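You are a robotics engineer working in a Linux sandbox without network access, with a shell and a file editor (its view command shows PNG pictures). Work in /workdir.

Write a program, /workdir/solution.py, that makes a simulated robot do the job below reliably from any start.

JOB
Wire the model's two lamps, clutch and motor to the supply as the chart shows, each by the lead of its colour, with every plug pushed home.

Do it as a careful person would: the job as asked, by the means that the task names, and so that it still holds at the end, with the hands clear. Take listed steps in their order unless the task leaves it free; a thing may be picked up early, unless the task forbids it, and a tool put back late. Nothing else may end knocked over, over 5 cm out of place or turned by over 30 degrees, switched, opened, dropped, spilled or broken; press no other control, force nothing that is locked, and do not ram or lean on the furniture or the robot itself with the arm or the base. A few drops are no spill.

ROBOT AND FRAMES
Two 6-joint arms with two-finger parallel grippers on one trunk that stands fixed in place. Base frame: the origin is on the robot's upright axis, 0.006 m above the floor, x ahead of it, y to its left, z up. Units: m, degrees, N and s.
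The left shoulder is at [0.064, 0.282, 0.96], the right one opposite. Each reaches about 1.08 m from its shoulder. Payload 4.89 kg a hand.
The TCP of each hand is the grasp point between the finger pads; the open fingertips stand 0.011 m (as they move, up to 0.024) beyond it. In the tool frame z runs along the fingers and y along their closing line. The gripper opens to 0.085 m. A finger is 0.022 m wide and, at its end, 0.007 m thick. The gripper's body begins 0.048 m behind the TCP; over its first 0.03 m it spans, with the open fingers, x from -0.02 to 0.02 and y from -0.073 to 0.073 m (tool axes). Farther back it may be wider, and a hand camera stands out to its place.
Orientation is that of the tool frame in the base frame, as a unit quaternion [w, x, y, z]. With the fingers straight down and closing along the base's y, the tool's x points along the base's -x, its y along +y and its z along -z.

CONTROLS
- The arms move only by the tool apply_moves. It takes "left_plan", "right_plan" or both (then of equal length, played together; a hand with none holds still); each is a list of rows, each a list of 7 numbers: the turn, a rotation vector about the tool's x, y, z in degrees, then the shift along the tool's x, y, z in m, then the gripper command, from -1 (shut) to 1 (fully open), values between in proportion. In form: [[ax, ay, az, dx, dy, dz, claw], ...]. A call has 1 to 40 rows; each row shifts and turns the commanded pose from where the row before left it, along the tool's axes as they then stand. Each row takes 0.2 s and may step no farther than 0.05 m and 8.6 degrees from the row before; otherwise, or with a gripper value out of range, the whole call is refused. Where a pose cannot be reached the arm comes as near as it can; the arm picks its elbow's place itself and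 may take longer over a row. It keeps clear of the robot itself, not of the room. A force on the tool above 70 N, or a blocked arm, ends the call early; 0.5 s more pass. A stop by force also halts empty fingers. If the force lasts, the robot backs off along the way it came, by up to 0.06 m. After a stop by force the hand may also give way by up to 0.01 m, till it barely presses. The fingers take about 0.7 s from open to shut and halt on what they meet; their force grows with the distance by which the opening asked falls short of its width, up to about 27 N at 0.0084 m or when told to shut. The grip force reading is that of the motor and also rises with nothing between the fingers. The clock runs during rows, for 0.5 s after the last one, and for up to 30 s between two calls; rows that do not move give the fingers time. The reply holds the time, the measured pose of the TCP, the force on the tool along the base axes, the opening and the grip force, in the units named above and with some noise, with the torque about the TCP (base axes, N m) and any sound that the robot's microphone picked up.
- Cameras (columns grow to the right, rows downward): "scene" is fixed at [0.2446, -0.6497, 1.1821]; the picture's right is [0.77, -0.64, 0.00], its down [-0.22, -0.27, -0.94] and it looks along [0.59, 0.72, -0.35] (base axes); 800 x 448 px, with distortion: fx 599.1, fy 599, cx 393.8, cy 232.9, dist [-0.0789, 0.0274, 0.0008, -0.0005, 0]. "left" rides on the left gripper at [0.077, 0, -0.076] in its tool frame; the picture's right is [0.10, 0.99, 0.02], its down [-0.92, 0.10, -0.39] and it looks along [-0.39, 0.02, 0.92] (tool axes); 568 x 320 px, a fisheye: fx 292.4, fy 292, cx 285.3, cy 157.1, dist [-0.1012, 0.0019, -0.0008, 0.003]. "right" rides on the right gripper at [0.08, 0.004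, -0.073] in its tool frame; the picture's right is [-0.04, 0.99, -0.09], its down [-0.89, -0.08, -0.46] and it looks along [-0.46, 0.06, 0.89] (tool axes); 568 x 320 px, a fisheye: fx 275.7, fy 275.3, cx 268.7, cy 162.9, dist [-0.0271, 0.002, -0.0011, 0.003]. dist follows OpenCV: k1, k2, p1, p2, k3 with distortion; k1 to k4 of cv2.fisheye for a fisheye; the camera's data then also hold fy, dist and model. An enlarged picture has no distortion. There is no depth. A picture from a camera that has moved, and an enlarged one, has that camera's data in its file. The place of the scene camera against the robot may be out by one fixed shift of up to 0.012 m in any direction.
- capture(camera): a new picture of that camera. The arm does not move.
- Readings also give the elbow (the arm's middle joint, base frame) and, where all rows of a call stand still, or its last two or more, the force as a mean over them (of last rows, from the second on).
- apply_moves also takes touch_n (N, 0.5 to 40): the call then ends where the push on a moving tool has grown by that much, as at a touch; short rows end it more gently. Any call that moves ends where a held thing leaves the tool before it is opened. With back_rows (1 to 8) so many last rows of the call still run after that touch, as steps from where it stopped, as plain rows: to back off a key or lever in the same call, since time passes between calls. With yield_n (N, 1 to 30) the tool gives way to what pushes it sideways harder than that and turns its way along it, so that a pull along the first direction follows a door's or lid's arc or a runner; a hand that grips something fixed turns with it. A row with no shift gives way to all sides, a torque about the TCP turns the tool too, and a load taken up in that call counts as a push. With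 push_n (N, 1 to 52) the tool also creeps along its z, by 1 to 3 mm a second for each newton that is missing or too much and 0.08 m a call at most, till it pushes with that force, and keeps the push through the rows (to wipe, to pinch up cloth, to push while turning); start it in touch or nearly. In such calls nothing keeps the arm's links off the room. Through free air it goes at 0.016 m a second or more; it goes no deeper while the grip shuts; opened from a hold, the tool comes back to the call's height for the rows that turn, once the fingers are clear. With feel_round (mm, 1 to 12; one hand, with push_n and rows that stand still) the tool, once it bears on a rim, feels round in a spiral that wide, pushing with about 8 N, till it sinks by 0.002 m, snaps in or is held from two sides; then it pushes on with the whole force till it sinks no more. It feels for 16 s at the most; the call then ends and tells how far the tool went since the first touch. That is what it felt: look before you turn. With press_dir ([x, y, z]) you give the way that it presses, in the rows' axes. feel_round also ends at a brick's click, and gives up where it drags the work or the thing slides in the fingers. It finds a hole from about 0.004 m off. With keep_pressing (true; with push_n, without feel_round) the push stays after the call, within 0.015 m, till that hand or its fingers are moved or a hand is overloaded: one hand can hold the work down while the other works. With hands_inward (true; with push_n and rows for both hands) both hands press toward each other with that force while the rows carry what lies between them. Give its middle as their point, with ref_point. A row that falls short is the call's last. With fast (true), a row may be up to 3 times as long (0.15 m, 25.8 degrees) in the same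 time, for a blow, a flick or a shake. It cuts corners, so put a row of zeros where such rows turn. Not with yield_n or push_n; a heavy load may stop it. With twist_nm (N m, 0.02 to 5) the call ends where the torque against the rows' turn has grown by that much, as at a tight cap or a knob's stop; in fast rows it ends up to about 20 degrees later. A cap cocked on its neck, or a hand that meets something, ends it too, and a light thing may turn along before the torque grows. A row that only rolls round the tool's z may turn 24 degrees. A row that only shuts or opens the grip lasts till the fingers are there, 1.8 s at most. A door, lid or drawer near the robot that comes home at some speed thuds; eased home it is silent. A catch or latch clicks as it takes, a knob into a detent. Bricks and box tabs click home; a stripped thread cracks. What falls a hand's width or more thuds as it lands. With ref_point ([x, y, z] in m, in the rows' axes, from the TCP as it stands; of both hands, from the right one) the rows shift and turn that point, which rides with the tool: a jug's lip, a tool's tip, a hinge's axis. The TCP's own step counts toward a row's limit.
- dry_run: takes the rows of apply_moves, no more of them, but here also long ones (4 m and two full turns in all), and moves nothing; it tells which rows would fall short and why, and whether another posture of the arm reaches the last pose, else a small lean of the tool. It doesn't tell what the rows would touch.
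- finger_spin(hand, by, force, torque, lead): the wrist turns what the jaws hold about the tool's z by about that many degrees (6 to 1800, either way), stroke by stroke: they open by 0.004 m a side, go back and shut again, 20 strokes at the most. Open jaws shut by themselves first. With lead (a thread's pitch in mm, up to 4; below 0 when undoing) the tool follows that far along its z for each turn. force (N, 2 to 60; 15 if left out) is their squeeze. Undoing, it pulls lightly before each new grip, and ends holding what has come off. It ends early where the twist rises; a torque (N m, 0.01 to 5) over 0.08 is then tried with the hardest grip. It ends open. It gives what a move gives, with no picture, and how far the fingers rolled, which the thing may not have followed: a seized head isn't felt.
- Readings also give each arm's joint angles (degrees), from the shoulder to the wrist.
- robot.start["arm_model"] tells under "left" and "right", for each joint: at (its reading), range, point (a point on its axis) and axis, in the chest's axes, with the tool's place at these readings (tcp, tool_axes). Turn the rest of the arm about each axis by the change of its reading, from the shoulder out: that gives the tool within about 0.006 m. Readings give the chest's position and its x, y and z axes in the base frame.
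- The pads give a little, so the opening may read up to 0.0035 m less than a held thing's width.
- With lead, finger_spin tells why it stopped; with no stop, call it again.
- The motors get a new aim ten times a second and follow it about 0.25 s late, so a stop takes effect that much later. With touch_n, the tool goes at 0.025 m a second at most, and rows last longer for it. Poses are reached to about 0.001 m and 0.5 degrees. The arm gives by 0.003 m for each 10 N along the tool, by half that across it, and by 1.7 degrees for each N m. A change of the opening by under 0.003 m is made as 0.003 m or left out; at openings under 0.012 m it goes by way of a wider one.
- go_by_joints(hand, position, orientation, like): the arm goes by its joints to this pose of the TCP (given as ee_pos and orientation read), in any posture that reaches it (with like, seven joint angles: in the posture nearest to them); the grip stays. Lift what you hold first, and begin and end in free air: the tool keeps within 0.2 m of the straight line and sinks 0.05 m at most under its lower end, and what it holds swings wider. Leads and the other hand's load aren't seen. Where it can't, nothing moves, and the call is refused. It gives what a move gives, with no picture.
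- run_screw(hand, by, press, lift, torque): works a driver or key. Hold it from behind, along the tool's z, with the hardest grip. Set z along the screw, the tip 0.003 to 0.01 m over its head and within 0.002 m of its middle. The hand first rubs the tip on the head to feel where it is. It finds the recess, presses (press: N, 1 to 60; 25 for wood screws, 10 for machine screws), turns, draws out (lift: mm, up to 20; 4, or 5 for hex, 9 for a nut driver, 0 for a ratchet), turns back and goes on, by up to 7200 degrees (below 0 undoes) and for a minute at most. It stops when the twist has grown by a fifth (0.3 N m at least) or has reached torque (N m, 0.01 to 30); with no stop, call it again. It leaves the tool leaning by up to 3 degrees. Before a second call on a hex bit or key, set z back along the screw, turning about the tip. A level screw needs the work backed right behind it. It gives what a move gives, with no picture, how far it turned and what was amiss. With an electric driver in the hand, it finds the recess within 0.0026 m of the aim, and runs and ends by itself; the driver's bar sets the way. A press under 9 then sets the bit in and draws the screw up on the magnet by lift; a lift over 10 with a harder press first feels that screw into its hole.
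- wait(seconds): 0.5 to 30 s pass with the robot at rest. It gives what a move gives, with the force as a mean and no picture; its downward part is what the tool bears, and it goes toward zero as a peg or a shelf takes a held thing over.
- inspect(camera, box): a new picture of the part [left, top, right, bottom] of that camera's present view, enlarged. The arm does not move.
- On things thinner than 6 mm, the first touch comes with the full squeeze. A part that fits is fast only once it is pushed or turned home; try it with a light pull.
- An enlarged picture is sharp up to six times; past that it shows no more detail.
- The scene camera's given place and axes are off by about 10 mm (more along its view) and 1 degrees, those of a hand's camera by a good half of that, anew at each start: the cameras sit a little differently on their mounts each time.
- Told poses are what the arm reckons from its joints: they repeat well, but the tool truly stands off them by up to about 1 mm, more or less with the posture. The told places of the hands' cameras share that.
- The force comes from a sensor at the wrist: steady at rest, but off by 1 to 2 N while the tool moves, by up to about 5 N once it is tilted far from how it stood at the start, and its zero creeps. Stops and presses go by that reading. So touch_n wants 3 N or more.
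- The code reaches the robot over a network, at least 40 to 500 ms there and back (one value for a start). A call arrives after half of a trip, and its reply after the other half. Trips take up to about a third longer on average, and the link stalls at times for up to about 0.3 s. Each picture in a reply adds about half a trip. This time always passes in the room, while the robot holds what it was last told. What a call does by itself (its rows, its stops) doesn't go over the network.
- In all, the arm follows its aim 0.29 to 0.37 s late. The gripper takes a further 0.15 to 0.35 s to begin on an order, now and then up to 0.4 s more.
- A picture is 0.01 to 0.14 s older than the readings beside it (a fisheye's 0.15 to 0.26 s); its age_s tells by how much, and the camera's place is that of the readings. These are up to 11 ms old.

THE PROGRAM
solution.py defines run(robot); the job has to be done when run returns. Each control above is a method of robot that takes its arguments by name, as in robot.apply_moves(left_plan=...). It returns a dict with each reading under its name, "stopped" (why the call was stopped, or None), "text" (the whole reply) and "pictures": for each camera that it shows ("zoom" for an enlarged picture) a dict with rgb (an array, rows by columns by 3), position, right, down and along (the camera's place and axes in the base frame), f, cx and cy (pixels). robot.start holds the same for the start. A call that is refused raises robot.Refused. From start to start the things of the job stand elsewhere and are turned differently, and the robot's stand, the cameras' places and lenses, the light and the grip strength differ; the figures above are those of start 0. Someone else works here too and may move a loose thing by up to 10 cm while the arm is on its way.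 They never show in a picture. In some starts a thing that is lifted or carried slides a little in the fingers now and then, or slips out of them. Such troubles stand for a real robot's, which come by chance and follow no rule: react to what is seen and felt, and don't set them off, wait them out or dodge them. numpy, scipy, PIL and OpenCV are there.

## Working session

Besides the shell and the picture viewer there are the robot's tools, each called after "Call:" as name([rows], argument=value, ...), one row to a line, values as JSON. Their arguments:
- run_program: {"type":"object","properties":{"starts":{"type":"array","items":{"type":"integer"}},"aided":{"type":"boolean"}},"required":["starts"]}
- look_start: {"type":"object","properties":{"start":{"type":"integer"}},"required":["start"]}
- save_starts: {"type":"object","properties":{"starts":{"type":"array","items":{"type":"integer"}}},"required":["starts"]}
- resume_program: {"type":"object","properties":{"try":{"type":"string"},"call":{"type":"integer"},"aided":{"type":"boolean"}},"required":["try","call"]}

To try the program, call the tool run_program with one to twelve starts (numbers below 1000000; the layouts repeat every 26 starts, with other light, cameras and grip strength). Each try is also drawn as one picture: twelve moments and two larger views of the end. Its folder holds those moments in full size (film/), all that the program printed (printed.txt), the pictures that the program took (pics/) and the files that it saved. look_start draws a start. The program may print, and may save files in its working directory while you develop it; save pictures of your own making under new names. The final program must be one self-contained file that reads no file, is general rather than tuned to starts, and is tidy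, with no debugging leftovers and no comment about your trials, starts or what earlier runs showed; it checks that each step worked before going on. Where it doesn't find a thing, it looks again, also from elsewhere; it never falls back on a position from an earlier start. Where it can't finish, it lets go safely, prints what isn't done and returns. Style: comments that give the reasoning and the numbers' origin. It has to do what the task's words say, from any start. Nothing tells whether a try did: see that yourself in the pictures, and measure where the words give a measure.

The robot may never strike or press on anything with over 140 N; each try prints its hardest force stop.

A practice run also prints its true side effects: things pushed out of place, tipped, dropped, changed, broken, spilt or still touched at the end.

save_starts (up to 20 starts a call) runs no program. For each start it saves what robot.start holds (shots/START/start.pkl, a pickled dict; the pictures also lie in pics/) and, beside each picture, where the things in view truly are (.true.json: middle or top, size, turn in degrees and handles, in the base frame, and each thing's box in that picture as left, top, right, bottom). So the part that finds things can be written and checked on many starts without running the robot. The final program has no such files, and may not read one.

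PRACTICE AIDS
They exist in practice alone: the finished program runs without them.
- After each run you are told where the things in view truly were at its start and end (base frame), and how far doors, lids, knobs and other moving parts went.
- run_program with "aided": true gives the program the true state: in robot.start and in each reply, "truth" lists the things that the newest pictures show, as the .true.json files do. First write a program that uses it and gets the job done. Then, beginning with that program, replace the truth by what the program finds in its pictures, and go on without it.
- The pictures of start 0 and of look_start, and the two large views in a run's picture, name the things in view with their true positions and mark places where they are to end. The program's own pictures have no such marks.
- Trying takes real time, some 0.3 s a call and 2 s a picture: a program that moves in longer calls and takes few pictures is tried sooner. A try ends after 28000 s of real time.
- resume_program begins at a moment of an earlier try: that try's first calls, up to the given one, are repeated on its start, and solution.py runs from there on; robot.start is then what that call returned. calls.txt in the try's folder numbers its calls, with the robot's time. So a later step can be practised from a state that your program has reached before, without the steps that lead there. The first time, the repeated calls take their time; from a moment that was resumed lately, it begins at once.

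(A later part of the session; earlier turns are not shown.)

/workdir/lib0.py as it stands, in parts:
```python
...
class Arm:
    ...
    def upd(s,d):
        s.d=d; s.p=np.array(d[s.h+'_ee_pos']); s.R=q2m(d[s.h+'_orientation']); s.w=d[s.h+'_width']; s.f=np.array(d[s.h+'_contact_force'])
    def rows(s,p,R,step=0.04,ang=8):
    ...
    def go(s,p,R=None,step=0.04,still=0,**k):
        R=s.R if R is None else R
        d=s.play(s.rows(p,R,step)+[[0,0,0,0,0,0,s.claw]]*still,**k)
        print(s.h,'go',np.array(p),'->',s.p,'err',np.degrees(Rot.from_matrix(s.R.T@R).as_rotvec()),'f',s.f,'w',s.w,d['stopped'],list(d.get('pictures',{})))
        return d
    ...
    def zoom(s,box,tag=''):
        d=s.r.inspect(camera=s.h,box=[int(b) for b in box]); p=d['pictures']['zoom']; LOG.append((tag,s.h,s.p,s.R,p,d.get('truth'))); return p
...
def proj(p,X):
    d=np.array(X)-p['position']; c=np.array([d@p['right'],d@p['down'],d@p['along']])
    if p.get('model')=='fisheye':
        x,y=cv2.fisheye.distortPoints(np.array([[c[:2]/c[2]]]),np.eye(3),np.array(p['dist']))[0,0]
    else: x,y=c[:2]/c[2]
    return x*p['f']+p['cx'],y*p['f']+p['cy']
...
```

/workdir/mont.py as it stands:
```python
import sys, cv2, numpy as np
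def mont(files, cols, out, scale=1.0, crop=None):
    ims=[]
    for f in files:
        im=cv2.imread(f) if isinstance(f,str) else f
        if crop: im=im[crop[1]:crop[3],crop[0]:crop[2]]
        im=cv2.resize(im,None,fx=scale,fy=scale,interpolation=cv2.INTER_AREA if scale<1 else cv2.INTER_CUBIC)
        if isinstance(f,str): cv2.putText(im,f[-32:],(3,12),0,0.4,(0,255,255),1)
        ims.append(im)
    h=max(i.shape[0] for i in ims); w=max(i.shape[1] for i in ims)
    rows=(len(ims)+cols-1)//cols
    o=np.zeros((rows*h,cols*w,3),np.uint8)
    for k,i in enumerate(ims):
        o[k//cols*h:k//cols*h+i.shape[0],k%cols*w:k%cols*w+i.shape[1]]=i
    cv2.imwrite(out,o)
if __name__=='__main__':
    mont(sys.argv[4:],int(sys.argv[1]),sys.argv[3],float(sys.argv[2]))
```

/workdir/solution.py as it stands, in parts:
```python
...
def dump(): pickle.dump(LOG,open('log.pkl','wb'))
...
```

View /workdir/tmp/m1.png

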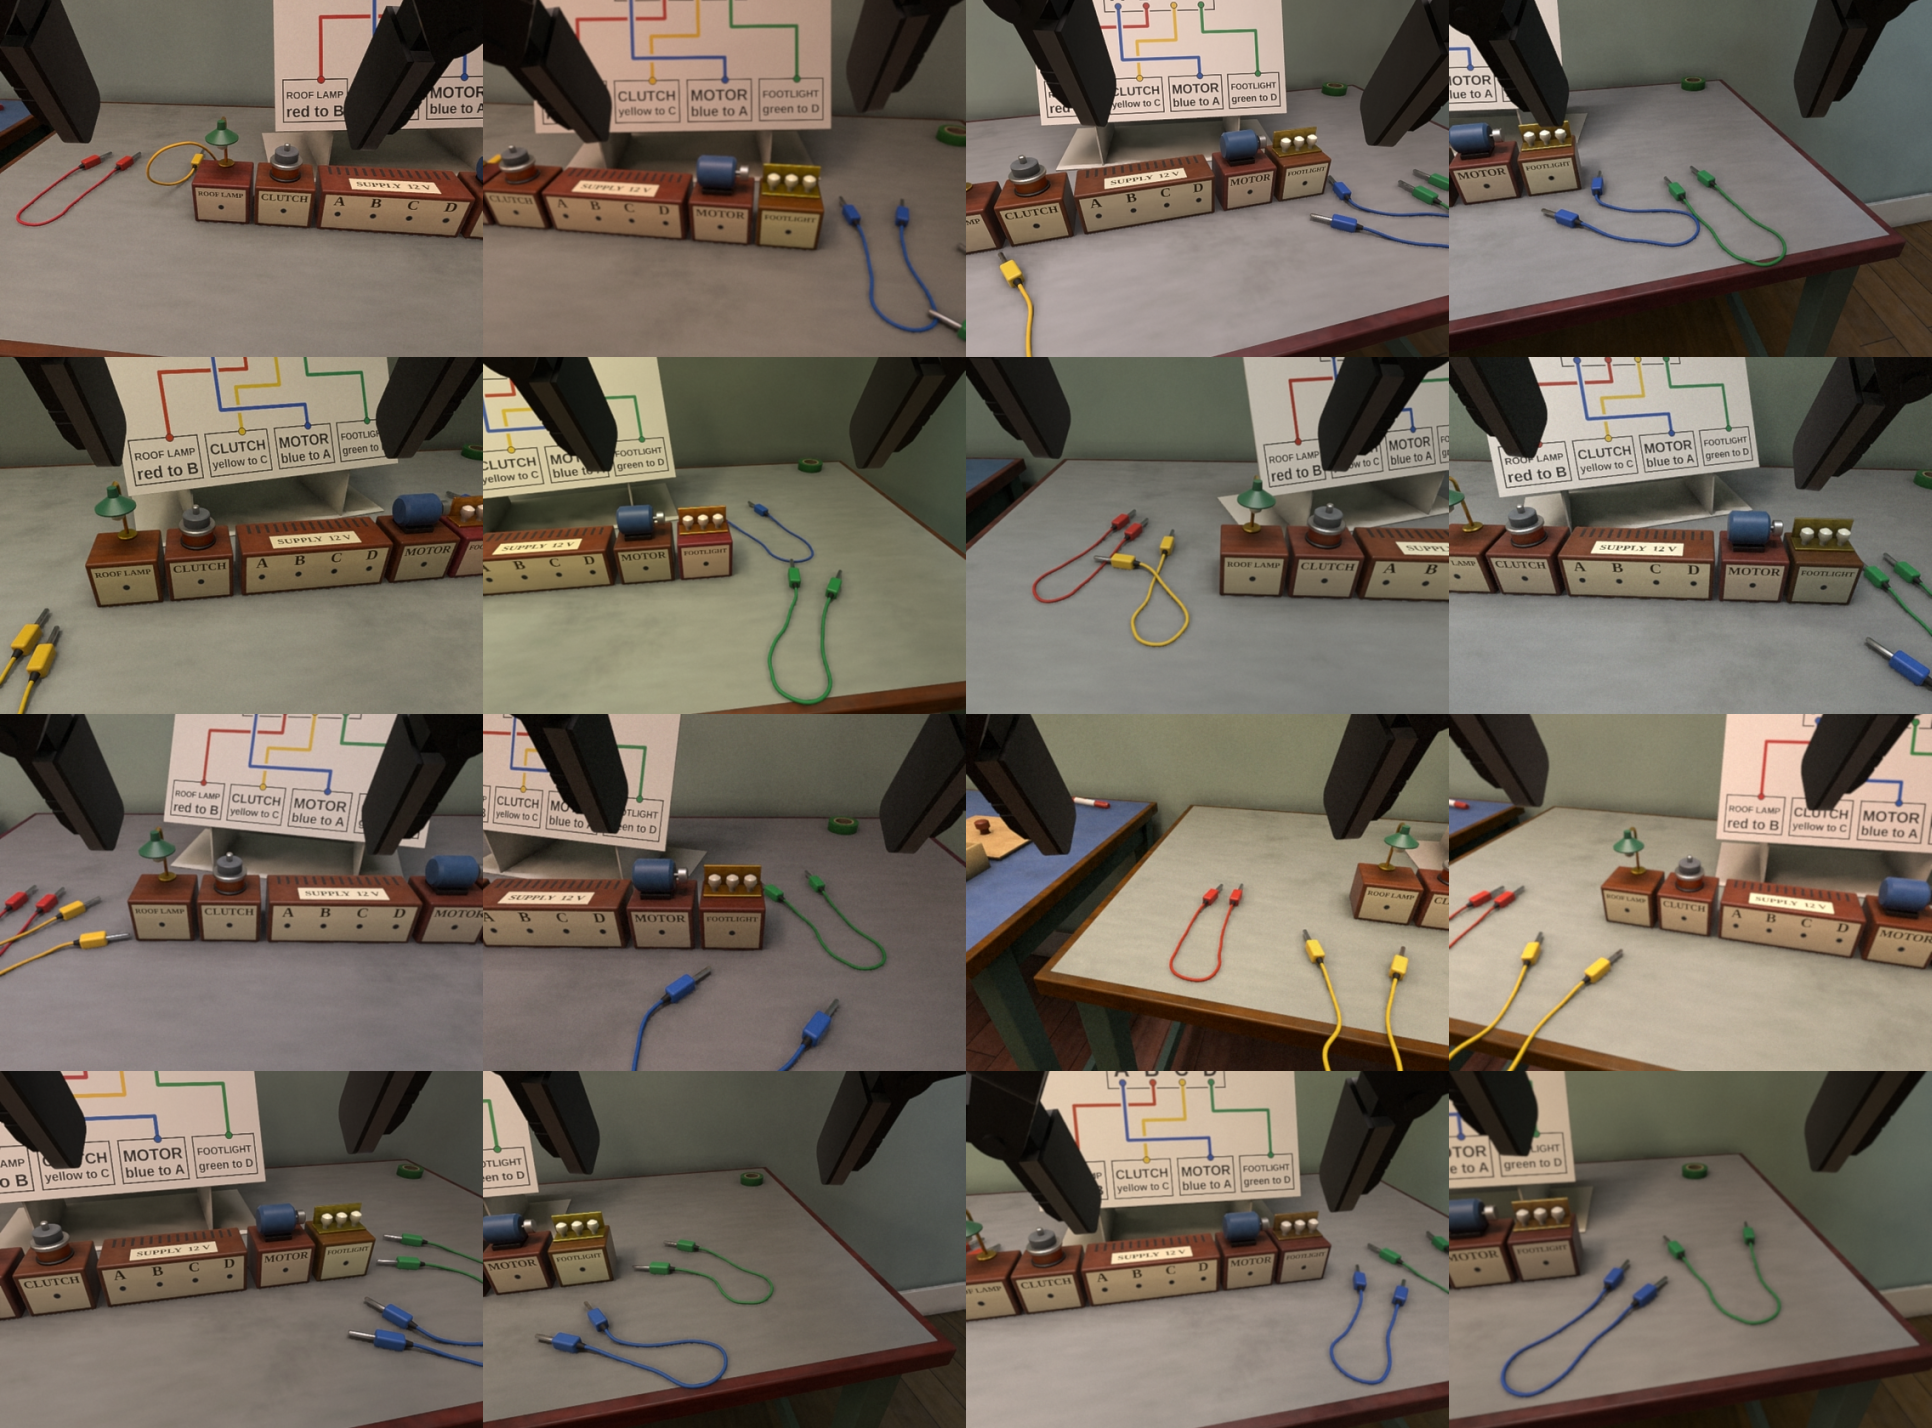

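```bash
cd /workdir; mkdir -p src; cat > src/p1_base.py <<'E'
"""Wire the model's lamps, clutch and motor to the supply as the chart shows.

The hand cameras find the row of sockets, calibrate themselves on it and read the
chart. Each plug is then taken from above, measured in the fingers, lined up with its
socket and pushed until it snaps home. At the end every socket is looked at again.

Lengths are in metres, angles in degrees and forces in newtons.
"""
import itertools
from collections import namedtuple

import cv2
import numpy as np
from scipy import ndimage
from scipy.optimize import least_squares
from scipy.spatial.transform import Rotation

UP = np.array([0.0, 0.0, 1.0])


class Failed(Exception):
    """A step did not work; the caller may try again or give up."""


# ---------------------------------------------------------------- geometry

def unit(v):
    v = np.asarray(v, float)
    return v / np.linalg.norm(v, axis=-1, keepdims=True)


def wrap(angle):
    return (angle + 180.0) % 360.0 - 180.0


def heading(v):
    return float(np.degrees(np.arctan2(v[1], v[0])))


def frame(yaw, pitch=0.0, roll=0.0):
    """Columns ahead, left and up of a thing that heads to yaw, its nose raised by pitch."""
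    return Rotation.from_euler("ZYX", [yaw, -pitch, roll], degrees=True).as_matrix()


def ahead(yaw):
    return frame(yaw)[:, 0]


class Pose(namedtuple("Pose", "p yaw tilt lean", defaults=(0.0,))):
    """A pose of the tool. With all angles zero the fingers point down and the camera
    is on the robot's side; tilt swings the fingertips ahead and lean to the left."""

    @property
    def axes(self):
        return frame(self.yaw, self.tilt, self.lean) @ np.diag([-1.0, 1.0, -1.0])

    def moved(self, shift):
        return self._replace(p=self.p + shift)

    def at_height(self, z):
        return self.moved(UP * (z - self.p[2]))

    def toward(self, other, share):
        return Pose(*(a + (b - a) * share for a, b in zip(self, other)))


class View:
    """An enlarged (pinhole) picture, placed by the told camera pose and a correction
    of the camera's mount (rotation vector and shift, in the camera's own axes)."""

    def __init__(self, picture, correction=np.zeros(6)):
        self.picture = picture
        self.rgb = picture["rgb"]
        self.f = picture["f"]
        self.centre = np.array([picture["cx"], picture["cy"]])
        told = np.column_stack([picture[k] for k in ("right", "down", "along")])
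        self.axes = told @ Rotation.from_rotvec(correction[:3]).as_matrix()
        self.eye = np.asarray(picture["position"]) + told @ correction[3:]

    def project(self, points):
        local = (np.asarray(points) - self.eye) @ self.axes
        return local[..., :2] / np.maximum(local[..., 2:], 1e-3) * self.f + self.centre

    def shows(self, points, margin=0):
        uv = self.project(points)
        size = np.array(self.rgb.shape[1::-1])
        return np.all((uv >= margin) & (uv <= size - 1 - margin), axis=-1)

    def rays(self, uv):
        xy = (np.asarray(uv, float) - self.centre) / self.f
        return unit(np.concatenate([xy, np.ones_like(xy[..., :1])], -1) @ self.axes.T)

    def on_plane(self, uv, point, normal=UP):
        rays = self.rays(uv)
        with np.errstate(divide="ignore", invalid="ignore"):
            return self.eye + rays * ((point - self.eye) @ normal / (rays @ normal))[..., None]

    def sample(self, image, points):
        """The values of an image of this view at a 2-D array of points in space."""
        return lookup(image, self.project(points))


def lookup(image, uv):
    uv = np.clip(uv, -9, 9999).astype(np.float32)
    return cv2.remap(image.astype(np.float32), uv[..., 0], uv[..., 1], cv2.INTER_LINEAR)


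def disc(radius):
    size = 2 * int(round(radius)) + 1
    return cv2.getStructuringElement(cv2.MORPH_ELLIPSE, (size, size))


# ---------------------------------------------------------------- one arm

FULL_OPENING = 0.085


def fingertip(opening):
    """How far the fingertips stand beyond the TCP. They swing on a 57 mm link, from the
    given 11 mm when open to 24 mm when nearly shut."""
    return np.sqrt(0.057 ** 2 - (opening / 2 - 0.006) ** 2) - 0.033


class Arm:
    def __init__(self, robot, name):
        self.robot, self.name = robot, name
        self.side = 1 if name == "left" else -1
        self.correction = np.zeros(6)
        self.opening = FULL_OPENING
        self._measure_links(robot.start)
        self._take(robot.start)
        self.lens = robot.start["pictures"][name]
        camera = View(self.lens)
        self.mount_axes = self.axes.T @ camera.axes
        self.mount_place = self.axes.T @ (camera.eye - self.p)

    def _measure_links(self, start):
        model = start["arm_model"][self.name]
        base, shoulder, _, elbow, wrist1, wrist2, _ = np.array(model["point"])
        across, outward, along = (np.array(model["axis"][i]) for i in (1, 5, 6))
        to_tcp = np.array(model["tcp"]) - wrist2
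        self.base = base + start["chest position"]
        self.span = sum(np.linalg.norm(np.cross(b - a, across))
                        for a, b in ((shoulder, elbow), (elbow, wrist1)))
        self.wrist_aside = (wrist2 - base) @ across
        self.wrist_length, self.tool_length = abs(to_tcp @ outward), abs(to_tcp @ along)

    def _take(self, reply):
        w, x, y, z = reply[self.name + "_orientation"]
        self.axes = Rotation.from_quat([x, y, z, w]).as_matrix()
        self.p = np.array(reply[self.name + "_ee_pos"])
        self.force = np.array(reply[self.name + "_contact_force"])
        self.width = reply[self.name + "_width"]

    @property
    def pose(self):
        level = Rotation.from_matrix(self.axes @ np.diag([-1.0, 1.0, -1.0]))
        yaw, pitch, roll = level.as_euler("ZYX", degrees=True)
        return self.unwound(Pose(self.p.copy(), yaw, -pitch, roll))

    def unwound(self, pose):
        """The pose with its yaw counted within half a turn of the arm's own heading,
        so that the way to it does not cross the last joint's stop."""
        own = heading(pose.p - self.base)
        return pose._replace(yaw=own + wrap(pose.yaw - own))

    def reaches(self, pose):
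        """Whether the elbow stays bent (8 mm short of the full span is 16 degrees) and
        the last joint 10 degrees short of its stop."""
        along = pose.axes[:, 2]
        wrist = pose.p - self.tool_length * along - self.base
        swing = heading(wrist) - np.degrees(np.arcsin(
            np.clip(self.wrist_aside / np.hypot(*wrist[:2]), -1, 1)))
        across = ahead(swing + 90)
        forearm_end = wrist - self.wrist_length * unit(np.cross(along, across))
        stretch = np.linalg.norm(np.cross(forearm_end, across))
        return 0.25 < stretch < self.span - 0.008 and abs(wrap(pose.yaw - swing)) < 165

    def play(self, rows, **options):
        """Run rows of (turn, shift) with the present grip."""
        claw = float(np.clip(2 * self.opening / FULL_OPENING - 1, -1, 1))
        self.heard = ""
        for first in range(0, len(rows), 40):
            plan = [[float(x) for x in row] + [claw] for row in rows[first:first + 40]]
            reply = self.robot.apply_moves(**{self.name + "_plan": plan}, **options)
            self._take(reply)
            self.heard += "".join(s for s in reply["text"].splitlines() if "heard" in s)
            if reply["stopped"]:
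                return reply["stopped"]
        return None

    def go(self, *poses, step=0.04, **options):
        """Move through the poses in straight lines; returns why it stopped early, if so."""
        rows, here = [], self.pose
        for goal in map(self.unwound, poses):
            turn = np.abs(np.subtract(goal[1:], here[1:])).sum()
            count = int(max(np.linalg.norm(goal.p - here.p) / step, turn / 8)) + 1
            way = [here.toward(goal, i / count) for i in range(count + 1)]
            for a, b in zip(way, way[1:]):
                spin = Rotation.from_matrix(a.axes.T @ b.axes).as_rotvec(degrees=True)
                rows.append([*spin, *(b.p - a.p) @ a.axes])
            here = goal
        # The arm lags 0.37 s and a picture 0.26 s: one still row more than the call's
        # own 0.5 s lets the next picture show the arm at rest.
        return self.play(rows + [np.zeros(6)], **options)

    def travel(self, *poses, step=0.04):
        """A move through free air, which has to arrive."""
        stopped = self.go(*poses, step=step)
        if np.linalg.norm(self.p - poses[-1].p) > 0.008:
            raise Failed(f"the {self.name} hand did not arrive: {stopped}")

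    def grip(self, opening):
        self.opening = opening
        self.play([np.zeros(6)] * 2)

    def viewpoint(self, target, distance, yaw, dip):
        """The pose from which the camera looks at target, dip degrees downward."""
        sight = self.mount_axes[:, 2]
        pose = Pose(np.zeros(3), yaw, 90 - dip - np.degrees(np.arctan2(-sight[0], sight[2])))
        return pose.moved(target - pose.axes @ (distance * sight + self.mount_place))

    def look(self, target, radius):
        """An enlarged picture of the ball of that radius about target."""
        lens = self.lens
        local = ((target - self.p) @ self.axes - self.mount_place) @ self.mount_axes
        off_axis = np.arctan2(np.hypot(*local[:2]), local[2])
        bent = off_axis * (1 + sum(k * off_axis ** (2 * i + 2) for i, k in enumerate(lens["dist"])))
        size = np.array(lens["rgb"].shape[1::-1])
        middle = [lens["cx"], lens["cy"]] + lens["f"] * bent * unit(local[:2] + 1e-9)
        middle = np.clip(middle, 30, size - 30)
        # The enlargement is always square, so a flat box may ask for more rows than
        # the plain picture has.
        half = np.array([lens["f"] * np.arctan2(radius, np.linalg.norm(local)), 20])
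        box = np.r_[np.maximum(middle - half, 0), np.minimum(middle + half, size)]
        reply = self.robot.inspect(camera=self.name, box=[int(round(b)) for b in box])
        return View(reply["pictures"]["zoom"], self.correction)


E
cat > src/p2_rig.py <<'E'
# ---------------------------------------------------------------- the model

# The sockets' places along the row of boxes, leftward from the supply's middle, as
# measured on the model at its nominal size. The chart lists them in the same order.
SOCKETS = ("roof lamp", "clutch", "supply A", "supply B", "supply C", "supply D",
           "motor", "footlight")
SOCKET_PLACES = np.array([0.2215, 0.139, 0.0675, 0.0225, -0.0225, -0.0675, -0.139, -0.2215])
LOADS, TERMINALS = (0, 1, 6, 7), (2, 3, 4, 5)
SOCKET_HEIGHT = 0.030
SOCKET_RADIUS = 0.004
# A work bench's usual height. It only seeds the search: a wrong value makes the row
# look larger or smaller, and the calibration then measures the true height.
USUAL_BENCH = 0.74


def dark_dots(view, level):
    """Round dark spots of a socket's size, as points at the given height."""
    grey = cv2.GaussianBlur(view.rgb[..., :2].mean(2).astype(np.float32), (0, 0), 0.7)
    darkness = 1 - grey / np.maximum(cv2.morphologyEx(grey, cv2.MORPH_CLOSE, disc(9)), 40)
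    dots = []
    for outline in cv2.findContours((darkness > 0.35).astype(np.uint8), cv2.RETR_LIST,
                                    cv2.CHAIN_APPROX_NONE)[0]:
        middle, radius = cv2.minEnclosingCircle(outline)
        point = view.on_plane(middle, level * UP)
        depth = (point - view.eye) @ view.axes[:, 2]
        area = cv2.contourArea(outline) + len(outline) / 2 + 1
        if (0.1 < depth < 1 and 0.5 < (radius + 0.5) * depth / view.f / SOCKET_RADIUS < 1.5
                and area > 0.55 * np.pi * (radius + 0.5) ** 2):
            dots.append(point)
    return np.reshape(dots, (-1, 3))


def find_socket_row(view):
    """The eight sockets' rough places, if dots in the view match six of them."""
    dots = dark_dots(view, USUAL_BENCH + SOCKET_HEIGHT)
    best, best_score = None, 0
    for a, b in itertools.permutations(dots, 2):
        if a[1] - b[1] < abs(a[0] - b[0]):
            continue
        for i, j in itertools.combinations(range(8), 2):
            leftward = (a - b) / (SOCKET_PLACES[i] - SOCKET_PLACES[j])
            if j - i < 4 or not 0.8 < np.linalg.norm(leftward) < 1.25:
                continue
            row = a + np.outer(SOCKET_PLACES - SOCKET_PLACES[i], leftward)
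            miss = np.linalg.norm(row[:, None] - dots, axis=2).min(1)
            score = np.clip(1 - (miss / 0.008) ** 2, 0, 1).sum()
            if np.sum(miss < 0.006) >= 6 and score > best_score:
                best, best_score = row, score
    return best


def spot_socket(view, guess, inward, reach):
    """The pixel of an empty socket within reach of guess, or None. The panel is
    resampled head-on, so that the socket is a disc of known size."""
    cell = 0.00025
    ticks = np.arange(-reach - 0.008, reach + 0.008, cell)
    grid = guess + ticks[None, :, None] * np.cross(UP, inward) + ticks[:, None, None] * UP
    if not view.shows(grid[::len(ticks) - 1, ::len(ticks) - 1]).all():
        return None
    patch = view.sample(view.rgb[..., :2].mean(2), grid)
    radius = np.hypot(*np.mgrid[-28:29, -28:29]) * cell
    core, ring = radius < 0.0025, (radius > 0.0055) & (radius < 0.0065)
    # The whole core has to be darker than the whole ring, which no letter is.
    smooth = cv2.GaussianBlur(patch, (0, 0), 2)
    contrast = 1 - ((cv2.dilate(smooth, core.astype(np.uint8)) + 5)
                    / (cv2.erode(smooth, ring.astype(np.uint8)) + 5))[30:-30, 30:-30]
    if contrast.max() < 0.25:
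        return None
    row, column = np.add(np.unravel_index(contrast.argmax(), contrast.shape), 30)
    window = np.s_[row - 28:row + 29, column - 28:column + 29]
    weight = np.clip(0.85 - patch[window] / np.median(patch[window][ring]), 0, 0.45) * (radius < 0.0055)
    return view.project(np.tensordot(weight, grid[window]) / weight.sum())


class Rig:
    """The row of boxes, placed by its eight sockets."""

    def __init__(self, sockets):
        self.sockets = sockets
        leftward, self.middle = np.polyfit(SOCKET_PLACES, sockets, 1)
        self.scale = np.linalg.norm(leftward)
        self.yaw = heading(leftward) - 90
        self.axes = frame(self.yaw)
        self.inward = self.axes[:, 0]
        self.bench = self.middle[2] - SOCKET_HEIGHT * self.scale

    def point(self, inward, left, up):
        """A point given from the foot of the supply's panel."""
        return np.r_[self.middle[:2], self.bench] + self.axes @ [inward, left, up]

    def local(self, points):
        return (points - self.point(0, 0, 0)) @ self.axes


def adjust(sightings, sockets):
    """Bundle adjustment: the camera's mount correction and the sockets' places that
    best explain sightings of (picture, socket, pixel). Also gives the typical miss."""
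    seen = sorted({i for _, indices, _ in sightings for i in indices})

    def misses(x):
        places, out = x[6:].reshape(8, 3), []
        for picture, indices, pixels in sightings:
            view = View(picture, x[:6])
            depth = (places[indices] - view.eye) @ view.axes[:, 2:]
            out.append(((view.project(places[indices]) - pixels) * depth / view.f).ravel())
        return np.concatenate(out)

    def residuals(x):
        places = x[6:].reshape(8, 3)
        return np.r_[misses(x) / 0.0003, x[:3] / np.radians(1), x[3:6] / 0.01,
                     (places - sockets).ravel() / 0.1]

    fit = least_squares(residuals, np.r_[np.zeros(6), sockets.ravel()], loss="soft_l1", x_scale=0.01)
    return fit.x[:6], fit.x[6:].reshape(8, 3), np.sqrt(np.mean(misses(fit.x) ** 2))


E
cat > dev.py <<'E'
import json,glob,cv2,numpy as np,os
np.set_printoptions(precision=4,suppress=True,linewidth=170)
exec(''.join(open(f).read() for f in sorted(glob.glob('/workdir/src/p*.py'))))
from mont import mont
def loadpic(f):
    d=json.load(open(f[:-4]+'.json')); d={k:np.array(v) if isinstance(v,list) else v for k,v in d.items()}
    d['rgb']=cv2.imread(f)[...,::-1].copy(); return d
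E
cat > t2.py <<'E'
from dev import *
import time
for s in range(12):
    for f in sorted(glob.glob(f'runs/008_start{s}/pics/*zoom.png')):
        v=View(loadpic(f)); t=time.time(); r=find_socket_row(v); d=dark_dots(v,0.77)
        if r is None: print(s,len(d),None); continue
        g=Rig(r); m=np.linalg.norm(r[:,None]-d,axis=2)
        print(s,len(d),g.middle,'%.1f %.3f'%(g.yaw,g.scale),(m.min(1)*1000).round(), '%.2f'%(time.time()-t))
E
python3 t2.py
```

```text
0 42 [0.8415 0.0693 0.77  ] -2.4 0.950 [ 2.  1.  0.  1.  1.  2.  0. 78.] 0.17
0 22 [0.8436 0.0628 0.77  ] -1.5 0.968 [149.  69.   1.   0.   1.   1.   1.   0.] 0.12
1 38 [ 0.8058 -0.0191  0.77  ] -5.9 0.972 [  0.   1.   0.   1.   0.   1.  70. 150.] 0.14
1 29 [ 0.8063 -0.0374  0.77  ] -6.6 0.952 [111.  68.   1.   0.   0.   0.   1.   0.] 0.09
2 20 [0.8243 0.2426 0.77  ] 15.2 0.992 [82.  0.  3.  0.  1.  3.  0.  2.] 0.12
2 35 None
3 22 [0.8117 0.0808 0.77  ] 7.2 0.990 [  0.   1.   2.   1.   0.   1.  72. 153.] 0.08
3 28 [0.798  0.0653 0.77  ] 7.4 0.967 [150.  70.   1.   0.   1.   2.   1.   0.] 0.06
4 20 None
4 37 [ 0.7915 -0.1067  0.77  ] -2.7 1.003 [ 3. 72.  0.  1.  0.  0.  1.  0.] 0.10
5 29 [ 0.8131 -0.0033  0.77  ] -1.7 0.954 [  0.   2.   3.   1.   0.   2.  70. 148.] 0.10
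5 21 [ 0.8116 -0.0237  0.77  ] 0.4 0.942 [78.  0.  1.  1.  1.  2.  0.  3.] 0.08
6 24 None
6 25 [0.8048 0.0216 0.77  ] -2.1 1.069 [110.  46.   0.   1.   0.   1.   1.   0.] 0.10
7 30 [0.82   0.0455 0.77  ] -0.9 1.011 [ 2.  0.  1.  0.  0.  1.  0. 83.] 0.09
7 33 [0.8074 0.0431 0.77  ] -0.8 1.014 [157.  74.   1.   0.   1.   2.   2.   0.] 0.08
8 42 None
8 19 [ 0.8037 -0.2905  0.77  ] -13.3 0.936 [ 2.  0.  1.  1.  0.  1.  0. 77.] 0.08
9 27 [0.8413 0.0547 0.77  ] 9.3 1.016 [ 0.  1.  2.  1.  0.  1.  2. 85.] 0.13
9 50 None
10 31 [0.8168 0.2476 0.77  ] 11.2 1.032 [85.  0.  2.  1.  1.  2.  0.  2.] 0.16
10 21 None
11 36 [0.8127 0.2394 0.77  ] 10.2 0.941 [2. 1. 0. 0. 1. 2. 1. 0.] 0.10
11 12 None
```

```bash
cd /workdir; python3 - <<'E'
s=open('src/p2_rig.py').read()
s=s[:s.index('def adjust(')]
s+='''def adjust(sightings, sockets):
    """Bundle adjustment: the two cameras' mount corrections and the sockets' places that
    best explain sightings of (camera, picture, sockets, pixels), and the typical miss."""
    def unpack(x):
        return x[:12].reshape(2, 6), x[12:].reshape(8, 3)

    def misses(x):
        corrections, places = unpack(x)
        out = []
        for camera, picture, indices, pixels in sightings:
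            view = View(picture, corrections[camera])
            depth = (places[indices] - view.eye) @ view.axes[:, 2:]
            out.append(((view.project(places[indices]) - pixels) * depth / view.f).ravel())
        return np.concatenate(out)

    def residuals(x):
        # Weak priors: the mounts are told to about 0.6 degrees and 6 mm.
        corrections, places = unpack(x)
        return np.r_[misses(x) / 0.0003, corrections[:, :3].ravel() / 0.01,
                     corrections[:, 3:].ravel() / 0.006, (places - sockets).ravel() / 0.1]

    fit = least_squares(residuals, np.r_[np.zeros(12), sockets.ravel()],
                        loss="soft_l1", f_scale=2, x_scale=0.01)
    return *unpack(fit.x), np.sqrt(np.mean(misses(fit.x) ** 2))


'''
open('src/p2_rig.py','w').write(s)
E
cat > src/p6_job.py <<'E'
# ---------------------------------------------------------------- the job

# Calibration views as (place along the row, distance, yaw against the row, dip). They
# differ in all of these, or the mount's shift could not be told from the sockets' places.
CALIBRATION_VIEWS = ((0, 0.45, 0, 35), (0.13, 0.25, 30, 48), (0.13, 0.24, -30, 22),
                     (0, 0.25, -35, 50), (-0.11, 0.3, -25, 30), (0, 0.22, 25, 25))


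class Job:
    def __init__(self, robot):
        self.robot = robot
        self.arms = [Arm(robot, "left"), Arm(robot, "right")]
        self.rig = None

    def park(self, arm):
        """Draw the hand back beside the trunk, out of the other arm's way."""
        rest = Pose(np.array([0.42, 0.52 * arm.side, USUAL_BENCH + 0.3]), 0, 20)
        if np.linalg.norm(arm.p - rest.p) > 0.02:
            arm.travel(arm.pose.at_height(max(arm.p[2], rest.p[2] - 0.08)), rest)

    def find_rig(self):
        for x, y, distance in ((0.85, 0.15, 0.5), (0.85, 0.35, 0.5), (0.8, 0, 0.4),
                               (0.95, 0.2, 0.45), (0.75, 0.25, 0.4)):
            for arm in self.arms:
                target = np.array([x, y * arm.side, USUAL_BENCH + SOCKET_HEIGHT])
                self.use(arm)
                arm.travel(arm.viewpoint(target, distance, 0, 35))
                row = find_socket_row(arm.look(target, 0.75 * distance))
                if row is not None:
                    self.rig = Rig(row)
                    return
        raise Failed("the sockets were not found")

    def use(self, arm):
        for other in self.arms:
            if other is not arm:
                self.park(other)

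    def calibrate(self):
        sightings = []
        for camera, arm in enumerate(self.arms):
            self.use(arm)
            for place, distance, yaw, dip in CALIBRATION_VIEWS:
                rig = self.rig
                target = rig.point(0, place * arm.side, SOCKET_HEIGHT)
                poses = (arm.viewpoint(target, distance + back, rig.yaw + yaw * arm.side, dip)
                         for back in (0, 0.05, 0.1))
                pose = next(filter(arm.reaches, poses), None)
                if pose is None:
                    continue
                arm.travel(pose)
                view = arm.look(target, 0.62 * distance)
                found = [spot_socket(view, socket, rig.inward, 0.016) for socket in rig.sockets]
                indices = [i for i in range(8) if found[i] is not None]
                if len(indices) < 3:
                    continue
                sightings.append((camera, view.picture, indices, np.array([found[i] for i in indices])))
                corrections, sockets, miss = adjust(sightings, rig.sockets)
                self.rig = Rig(sockets)
                for each, correction in zip(self.arms, corrections):
                    each.correction = correction
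        self.sightings = sightings


E
cat > build.sh <<'E'
#!/bin/bash
# usage: build.sh [tail files]
cd /workdir; cat src/p*.py "$@" > solution.py; python3 -m py_compile solution.py
E
chmod +x build.sh
cat > tail1.py <<'E'
import pickle
def run(robot):
    j=Job(robot); j.find_rig(); j.calibrate(); rig=j.rig
    out={'sight':j.sightings,'sockets':rig.sockets,'corr':[a.correction for a in j.arms],'views':[]}
    for a in j.arms[::-1]:
        j.use(a)
        t=rig.point(0.28,0.08*a.side,0.27)
        a.travel(a.viewpoint(t,0.62,rig.yaw-10*a.side,10)); out['views'].append(('chart',a.look(t-UP*0.04,0.36).picture,a.correction))
        t=rig.point(0.0,0.40*a.side,0)
        a.travel(a.viewpoint(t,0.40,rig.yaw,68)); out['views'].append(('over',a.look(t,0.32).picture,a.correction))
        t=rig.point(0.1,0.30*a.side,0)
        P=a.viewpoint(t,0.30,rig.yaw-40*a.side,60)
        if a.reaches(P): a.travel(P); out['views'].append(('side',a.look(t,0.2).picture,a.correction))
    out['truth']=robot.capture(camera='scene')['truth']
    pickle.dump(out,open('out.pkl','wb'))
E
./build.sh tail1.py
```

```text
(no output)
```

Call:
run_program(starts=[0,1,2,3,5,7,8,14,20,22], aided=true)

```text
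start 0: the program ran to its end; ended at 66 s after 42 calls; force stops 0; side effects: none; picture: runs/009_start0/film.png
truly, at the start (base frame, m): red lead middle [0.814, 0.564, 0.737]; red plug middle [0.921, 0.555, 0.742], turned -128.0 degrees; red plug middle [0.931, 0.489, 0.742], turned -119.0 degrees; yellow lead middle [0.802, 0.36, 0.737]; yellow plug middle [0.916, 0.435, 0.742], turned -62.0 degrees; yellow plug middle [0.904, 0.393, 0.742], turned -49.0 degrees; blue lead middle [0.949, -0.245, 0.737]; blue plug middle [1.073, -0.219, 0.742], turned -109.0 degrees; blue plug middle [1.065, -0.305, 0.742], turned -99.0 degrees; green lead middle [0.813, -0.263, 0.737]; green plug middle [0.893, -0.35, 0.742], turned -159.0 degrees; green plug middle [0.861, -0.38, 0.742], turned -160.0 degrees
truly, at the end (base frame, m): red lead middle [0.814, 0.564, 0.737]; red plug middle [0.921, 0.555, 0.742], turned -128.0 degrees; red plug middle [0.931, 0.489, 0.742], turned -119.0 degrees; yellow lead middle [0.802, 0.36, 0.737]; yellow plug middle [0.916, 0.435, 0.742], turned -62.0 degrees; yellow plug middle [0.904, 0.393, 0.742], turned -49.0 degrees; blue lead middle [0.949, -0.245, 0.737]; blue plug middle [1.073, -0.219, 0.742], turned -109.0 degrees; blue plug middle [1.065, -0.305, 0.742], turned -99.0 degrees; green lead middle [0.813, -0.263, 0.737]; green plug middle [0.893, -0.35, 0.742], turned -159.0 degrees; green plug middle [0.861, -0.38, 0.742], turned -160.0 degrees; wiring chart middle [1.118, 0.122, 0.913], turned -106.0 degrees

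start 1: the program ran to its end; ended at 73 s after 42 calls; force stops 0; side effects: none; picture: runs/009_start1/film.png
truly, at the start (base frame, m): red lead middle [0.916, 0.448, 0.737]; red plug middle [1.029, 0.43, 0.742], turned -125.0 degrees; red plug middle [1.024, 0.369, 0.742], turned -114.0 degrees; yellow lead middle [0.918, 0.249, 0.783]; yellow plug middle [1.026, 0.241, 0.744], turned -101.0 degrees; blue lead middle [0.747, -0.364, 0.737]; blue plug middle [0.869, -0.346, 0.742], turned -86.0 degrees; blue plug middle [0.863, -0.423, 0.742], turned -114.0 degrees; green lead middle [0.63, -0.515, 0.737]; green plug middle [0.675, -0.398, 0.742], turned -43.0 degrees; green plug middle [0.766, -0.475, 0.742], turned -65.0 degrees
truly, at the end (base frame, m): red lead middle [0.916, 0.448, 0.737]; red plug middle [1.029, 0.43, 0.742], turned -125.0 degrees; red plug middle [1.024, 0.369, 0.742], turned -114.0 degrees; yellow lead middle [0.918, 0.249, 0.783]; yellow plug middle [1.026, 0.241, 0.744], turned -101.0 degrees; yellow plug middle [0.987, 0.192, 0.742], turned -93.0 degrees; blue lead middle [0.747, -0.364, 0.737]; blue plug middle [0.869, -0.346, 0.742], turned -86.0 degrees; blue plug middle [0.863, -0.423, 0.742], turned -114.0 degrees; green lead middle [0.63, -0.515, 0.737]; green plug middle [0.675, -0.398, 0.742], turned -43.0 degrees; green plug middle [0.766, -0.475, 0.742], turned -65.0 degrees; wiring chart middle [1.051, -0.106, 0.919], turned -89.0 degrees

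start 2: the program ran to its end; ended at 59 s after 40 calls; force stops 0; side effects: none; picture: runs/009_start2/film.png
truly, at the start (base frame, m): red lead middle [0.737, 0.755, 0.747]; red plug middle [0.85, 0.744, 0.752], turned -139.0 degrees; red plug middle [0.833, 0.667, 0.752], turned -125.0 degrees; yellow lead middle [0.636, 0.368, 0.747]; yellow plug middle [0.71, 0.486, 0.752], turned -41.0 degrees; yellow plug middle [0.75, 0.395, 0.752], turned -46.0 degrees; blue lead middle [0.818, -0.11, 0.748]; blue plug middle [0.827, 0.003, 0.752], turned -25.0 degrees; blue plug middle [0.91, -0.031, 0.752], turned -82.0 degrees; green lead middle [0.811, -0.228, 0.747]; green plug middle [0.897, -0.144, 0.752], turned -63.0 degrees; green plug middle [0.931, -0.186, 0.752], turned -57.0 degrees
truly, at the end (base frame, m): red lead middle [0.737, 0.755, 0.747]; red plug middle [0.85, 0.744, 0.752], turned -139.0 degrees; red plug middle [0.833, 0.667, 0.752], turned -125.0 degrees; yellow lead middle [0.636, 0.368, 0.747]; yellow plug middle [0.71, 0.486, 0.752], turned -41.0 degrees; yellow plug middle [0.75, 0.395, 0.752], turned -46.0 degrees; blue lead middle [0.818, -0.11, 0.748]; blue plug middle [0.827, 0.003, 0.752], turned -25.0 degrees; blue plug middle [0.91, -0.031, 0.752], turned -82.0 degrees; green lead middle [0.811, -0.228, 0.747]; green plug middle [0.897, -0.144, 0.752], turned -63.0 degrees; green plug middle [0.931, -0.186, 0.752], turned -57.0 degrees; wiring chart middle [1.084, 0.241, 0.909], turned -84.0 degrees

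start 3: the program ran to its end; ended at 64 s after 42 calls; force stops 0; side effects: none; picture: runs/009_start3/film.png
truly, at the start (base frame, m): red lead middle [0.623, 0.511, 0.741]; red plug middle [0.754, 0.53, 0.746], turned -87.0 degrees; red plug middle [0.734, 0.476, 0.746], turned -91.0 degrees; yellow lead middle [0.61, 0.385, 0.741]; yellow plug middle [0.743, 0.391, 0.746], turned -92.0 degrees; yellow plug middle [0.716, 0.365, 0.746], turned -86.0 degrees; blue lead middle [0.941, -0.258, 0.741]; blue plug middle [1.024, -0.145, 0.746], turned -44.0 degrees; blue plug middle [1.056, -0.234, 0.746], turned -59.0 degrees; green lead middle [0.72, -0.257, 0.741]; green plug middle [0.846, -0.269, 0.746], turned -95.0 degrees; green plug middle [0.821, -0.325, 0.746], turned -119.0 degrees
truly, at the end (base frame, m): red lead middle [0.623, 0.511, 0.741]; red plug middle [0.754, 0.53, 0.746], turned -87.0 degrees; red plug middle [0.734, 0.476, 0.746], turned -91.0 degrees; yellow lead middle [0.61, 0.385, 0.741]; yellow plug middle [0.743, 0.391, 0.746], turned -92.0 degrees; yellow plug middle [0.716, 0.365, 0.746], turned -86.0 degrees; blue lead middle [0.941, -0.258, 0.741]; blue plug middle [1.024, -0.145, 0.746], turned -44.0 degrees; blue plug middle [1.056, -0.234, 0.746], turned -59.0 degrees; green lead middle [0.72, -0.257, 0.741]; green plug middle [0.846, -0.269, 0.746], turned -95.0 degrees; green plug middle [0.821, -0.325, 0.746], turned -119.0 degrees; wiring chart middle [1.046, 0.144, 0.911], turned -73.0 degrees

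start 5: the program ran to its end; ended at 66 s after 42 calls; force stops 0; side effects: none; picture: runs/009_start5/film.png
truly, at the start (base frame, m): red lead middle [0.808, 0.383, 0.734]; red plug middle [0.902, 0.464, 0.738], turned -61.0 degrees; red plug middle [0.925, 0.422, 0.738], turned -61.0 degrees; yellow lead middle [0.784, 0.301, 0.737]; yellow plug middle [0.879, 0.358, 0.738], turned -89.0 degrees; yellow plug middle [0.917, 0.262, 0.738], turned -100.0 degrees; blue lead middle [0.915, -0.304, 0.734]; blue plug middle [1.025, -0.231, 0.738], turned -61.0 degrees; green lead middle [0.882, -0.359, 0.735]; green plug middle [0.996, -0.372, 0.738], turned -122.0 degrees; green plug middle [0.991, -0.435, 0.738], turned -117.0 degrees
truly, at the end (base frame, m): red lead middle [0.808, 0.383, 0.734]; red plug middle [0.902, 0.464, 0.738], turned -61.0 degrees; red plug middle [0.925, 0.422, 0.738], turned -61.0 degrees; yellow lead middle [0.784, 0.301, 0.737]; yellow plug middle [0.879, 0.358, 0.738], turned -89.0 degrees; yellow plug middle [0.917, 0.262, 0.738], turned -100.0 degrees; blue lead middle [0.915, -0.304, 0.734]; blue plug middle [1.025, -0.231, 0.738], turned -61.0 degrees; green lead middle [0.882, -0.359, 0.735]; green plug middle [0.996, -0.372, 0.738], turned -122.0 degrees; green plug middle [0.991, -0.435, 0.738], turned -117.0 degrees; wiring chart middle [1.056, 0.072, 0.895], turned -97.0 degrees

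start 7: the program ran to its end; ended at 65 s after 42 calls; force stops 0; side effects: none; picture: runs/009_start7/film.png
truly, at the start (base frame, m): red lead middle [0.783, 0.494, 0.75]; red plug middle [0.907, 0.503, 0.755], turned -97.0 degrees; red plug middle [0.901, 0.455, 0.755], turned -97.0 degrees; yellow lead middle [0.769, 0.465, 0.753]; yellow plug middle [0.88, 0.402, 0.755], turned -129.0 degrees; yellow plug middle [0.807, 0.344, 0.755], turned -166.0 degrees; blue lead middle [0.624, -0.134, 0.75]; blue plug middle [0.744, -0.129, 0.755], turned -135.0 degrees; blue plug middle [0.696, -0.262, 0.755], turned -131.0 degrees; green lead middle [0.84, -0.314, 0.75]; green plug middle [0.937, -0.233, 0.755], turned -57.0 degrees; green plug middle [0.967, -0.309, 0.755], turned -78.0 degrees
truly, at the end (base frame, m): red lead middle [0.783, 0.494, 0.75]; red plug middle [0.907, 0.503, 0.755], turned -97.0 degrees; red plug middle [0.901, 0.455, 0.755], turned -97.0 degrees; yellow lead middle [0.769, 0.465, 0.753]; yellow plug middle [0.88, 0.402, 0.755], turned -129.0 degrees; yellow plug middle [0.807, 0.344, 0.755], turned -166.0 degrees; blue lead middle [0.624, -0.134, 0.75]; blue plug middle [0.744, -0.129, 0.755], turned -135.0 degrees; blue plug middle [0.696, -0.262, 0.755], turned -131.0 degrees; green lead middle [0.84, -0.314, 0.75]; green plug middle [0.937, -0.233, 0.755], turned -57.0 degrees; green plug middle [0.967, -0.309, 0.755], turned -78.0 degrees; wiring chart middle [1.048, 0.084, 0.913], turned -105.0 degrees

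start 8: the program crashed; ended at 39 s after 20 calls; force stops 0; side effects: none; picture: runs/009_start8/film.png
truly, at the start (base frame, m): red lead middle [0.836, 0.176, 0.735]; red plug middle [0.951, 0.158, 0.74], turned -117.0 degrees; red plug middle [0.95, 0.12, 0.74], turned -108.0 degrees; yellow lead middle [0.694, 0.015, 0.734]; yellow plug middle [0.822, 0.033, 0.74], turned -86.0 degrees; yellow plug middle [0.79, -0.068, 0.74], turned -123.0 degrees; blue lead middle [0.711, -0.572, 0.735]; blue plug middle [0.828, -0.647, 0.74], turned -134.0 degrees; blue plug middle [0.732, -0.689, 0.74], turned -139.0 degrees; green lead middle [0.693, -0.72, 0.735]; green plug middle [0.83, -0.701, 0.74], turned -92.0 degrees; green plug middle [0.782, -0.808, 0.74], turned -111.0 degrees
truly, at the end (base frame, m): red lead middle [0.836, 0.176, 0.735]; red plug middle [0.951, 0.158, 0.74], turned -117.0 degrees; red plug middle [0.95, 0.12, 0.74], turned -108.0 degrees; yellow lead middle [0.694, 0.015, 0.734]; yellow plug middle [0.822, 0.033, 0.74], turned -86.0 degrees; yellow plug middle [0.79, -0.068, 0.74], turned -123.0 degrees; blue lead middle [0.711, -0.572, 0.735]; blue plug middle [0.828, -0.647, 0.74], turned -134.0 degrees; blue plug middle [0.732, -0.689, 0.74], turned -139.0 degrees; green lead middle [0.693, -0.72, 0.735]; green plug middle [0.83, -0.701, 0.74], turned -92.0 degrees; green plug middle [0.782, -0.808, 0.74], turned -111.0 degrees; wiring chart middle [1.052, -0.44, 0.907], turned -99.0 degrees
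Traceback (most recent call last):
  File "solution.py", line 426, in run
    j=Job(robot); j.find_rig(); j.calibrate(); rig=j.rig
                                ~~~~~~~~~~~^^
  File "solution.py", line 401, in calibrate
    self.use(arm)
    ~~~~~~~~^^^^^
  File "solution.py", line 396, in use
    self.park(other)
    ~~~~~~~~~^^^^^^^
  File "solution.py", line 378, in park
    arm.travel(arm.pose.at_height(max(arm.p[2], rest.p[2] - 0.08)), rest)
    ~~~~~~~~~~^^^^^^^^^^^^^^^^^^^^^^^^^^^^^^^^^^^^^^^^^^^^^^^^^^^^^^^^^^^
  File "solution.py", line 211, in travel
    raise Failed(f"the {self.name} hand did not arrive: {stopped}")
<run_path>.Failed: the left hand did not arrive: None

start 14: the program ran to its end; ended at 76 s after 46 calls; force stops 0; side effects: none; picture: runs/009_start14/film.png
truly, at the start (base frame, m): red lead middle [0.918, 0.211, 0.734]; red plug middle [1.026, 0.28, 0.738], turned -77.0 degrees; red plug middle [1.046, 0.16, 0.738], turned -100.0 degrees; yellow lead middle [0.704, 0.166, 0.734]; yellow plug middle [0.827, 0.188, 0.738], turned -101.0 degrees; yellow plug middle [0.803, 0.065, 0.738], turned -125.0 degrees; blue lead middle [0.656, -0.367, 0.734]; blue plug middle [0.727, -0.492, 0.738], turned -129.0 degrees; blue plug middle [0.68, -0.44, 0.739], turned -138.0 degrees; green lead middle [0.59, -0.703, 0.736]; green plug middle [0.713, -0.654, 0.738], turned -66.0 degrees; green plug middle [0.668, -0.639, 0.738], turned -42.0 degrees
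truly, at the end (base frame, m): red lead middle [0.918, 0.211, 0.734]; red plug middle [1.026, 0.28, 0.738], turned -77.0 degrees; red plug middle [1.046, 0.16, 0.738], turned -100.0 degrees; yellow lead middle [0.704, 0.166, 0.734]; yellow plug middle [0.827, 0.188, 0.738], turned -101.0 degrees; yellow plug middle [0.803, 0.065, 0.738], turned -125.0 degrees; blue lead middle [0.656, -0.367, 0.734]; blue plug middle [0.727, -0.492, 0.738], turned -129.0 degrees; blue plug middle [0.68, -0.44, 0.739], turned -138.0 degrees; green lead middle [0.59, -0.703, 0.736]; green plug middle [0.713, -0.654, 0.738], turned -66.0 degrees; green plug middle [0.668, -0.639, 0.738], turned -42.0 degrees

start 20: the program ran to its end; ended at 66 s after 42 calls; force stops 0; side effects: none; picture: runs/009_start20/film.png
truly, at the start (base frame, m): red lead middle [0.926, 0.25, 0.745]; red plug middle [1.016, 0.324, 0.75], turned -60.0 degrees; red plug middle [1.064, 0.206, 0.75], turned -104.0 degrees; yellow lead middle [0.646, 0.22, 0.745]; yellow plug middle [0.757, 0.251, 0.75], turned -52.0 degrees; yellow plug middle [0.752, 0.207, 0.75], turned -126.0 degrees; blue lead middle [0.671, -0.271, 0.745]; blue plug middle [0.776, -0.31, 0.75], turned -130.0 degrees; blue plug middle [0.77, -0.356, 0.75], turned -129.0 degrees; green lead middle [0.747, -0.49, 0.745]; green plug middle [0.883, -0.502, 0.75], turned -108.0 degrees; green plug middle [0.826, -0.585, 0.75], turned -117.0 degrees
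truly, at the end (base frame, m): red lead middle [0.926, 0.25, 0.745]; red plug middle [1.016, 0.324, 0.75], turned -60.0 degrees; red plug middle [1.064, 0.206, 0.75], turned -104.0 degrees; yellow lead middle [0.646, 0.22, 0.745]; yellow plug middle [0.757, 0.251, 0.75], turned -52.0 degrees; yellow plug middle [0.752, 0.207, 0.75], turned -126.0 degrees; blue lead middle [0.671, -0.271, 0.745]; blue plug middle [0.776, -0.31, 0.75], turned -130.0 degrees; blue plug middle [0.77, -0.356, 0.75], turned -129.0 degrees; green lead middle [0.747, -0.49, 0.745]; green plug middle [0.883, -0.502, 0.75], turned -108.0 degrees; green plug middle [0.826, -0.585, 0.75], turned -117.0 degrees

start 22: the program ran to its end; ended at 72 s after 42 calls; force stops 0; side effects: none; picture: runs/009_start22/film.png
truly, at the start (base frame, m): red lead middle [0.884, 0.285, 0.738]; red plug middle [0.998, 0.366, 0.743], turned -64.0 degrees; red plug middle [1.003, 0.255, 0.743], turned -79.0 degrees; yellow lead middle [0.664, 0.219, 0.74]; yellow plug middle [0.788, 0.234, 0.743], turned -74.0 degrees; yellow plug middle [0.771, 0.246, 0.743], turned -75.0 degrees; blue lead middle [0.798, -0.396, 0.738]; blue plug middle [0.904, -0.333, 0.743], turned -71.0 degrees; blue plug middle [0.92, -0.378, 0.743], turned -71.0 degrees; green lead middle [0.738, -0.41, 0.74]; green plug middle [0.87, -0.432, 0.743], turned -108.0 degrees; green plug middle [0.834, -0.464, 0.743], turned -99.0 degrees
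truly, at the end (base frame, m): red lead middle [0.884, 0.285, 0.738]; red plug middle [0.998, 0.366, 0.743], turned -64.0 degrees; red plug middle [1.003, 0.255, 0.743], turned -79.0 degrees; yellow lead middle [0.664, 0.219, 0.74]; yellow plug middle [0.788, 0.234, 0.743], turned -74.0 degrees; yellow plug middle [0.771, 0.246, 0.743], turned -75.0 degrees; blue lead middle [0.798, -0.396, 0.738]; blue plug middle [0.904, -0.333, 0.743], turned -71.0 degrees; blue plug middle [0.92, -0.378, 0.743], turned -71.0 degrees; green lead middle [0.738, -0.41, 0.74]; green plug middle [0.87, -0.432, 0.743], turned -108.0 degrees; green plug middle [0.834, -0.464, 0.743], turned -99.0 degrees; wiring chart middle [1.047, -0.023, 0.922], turned -105.0 degrees
```

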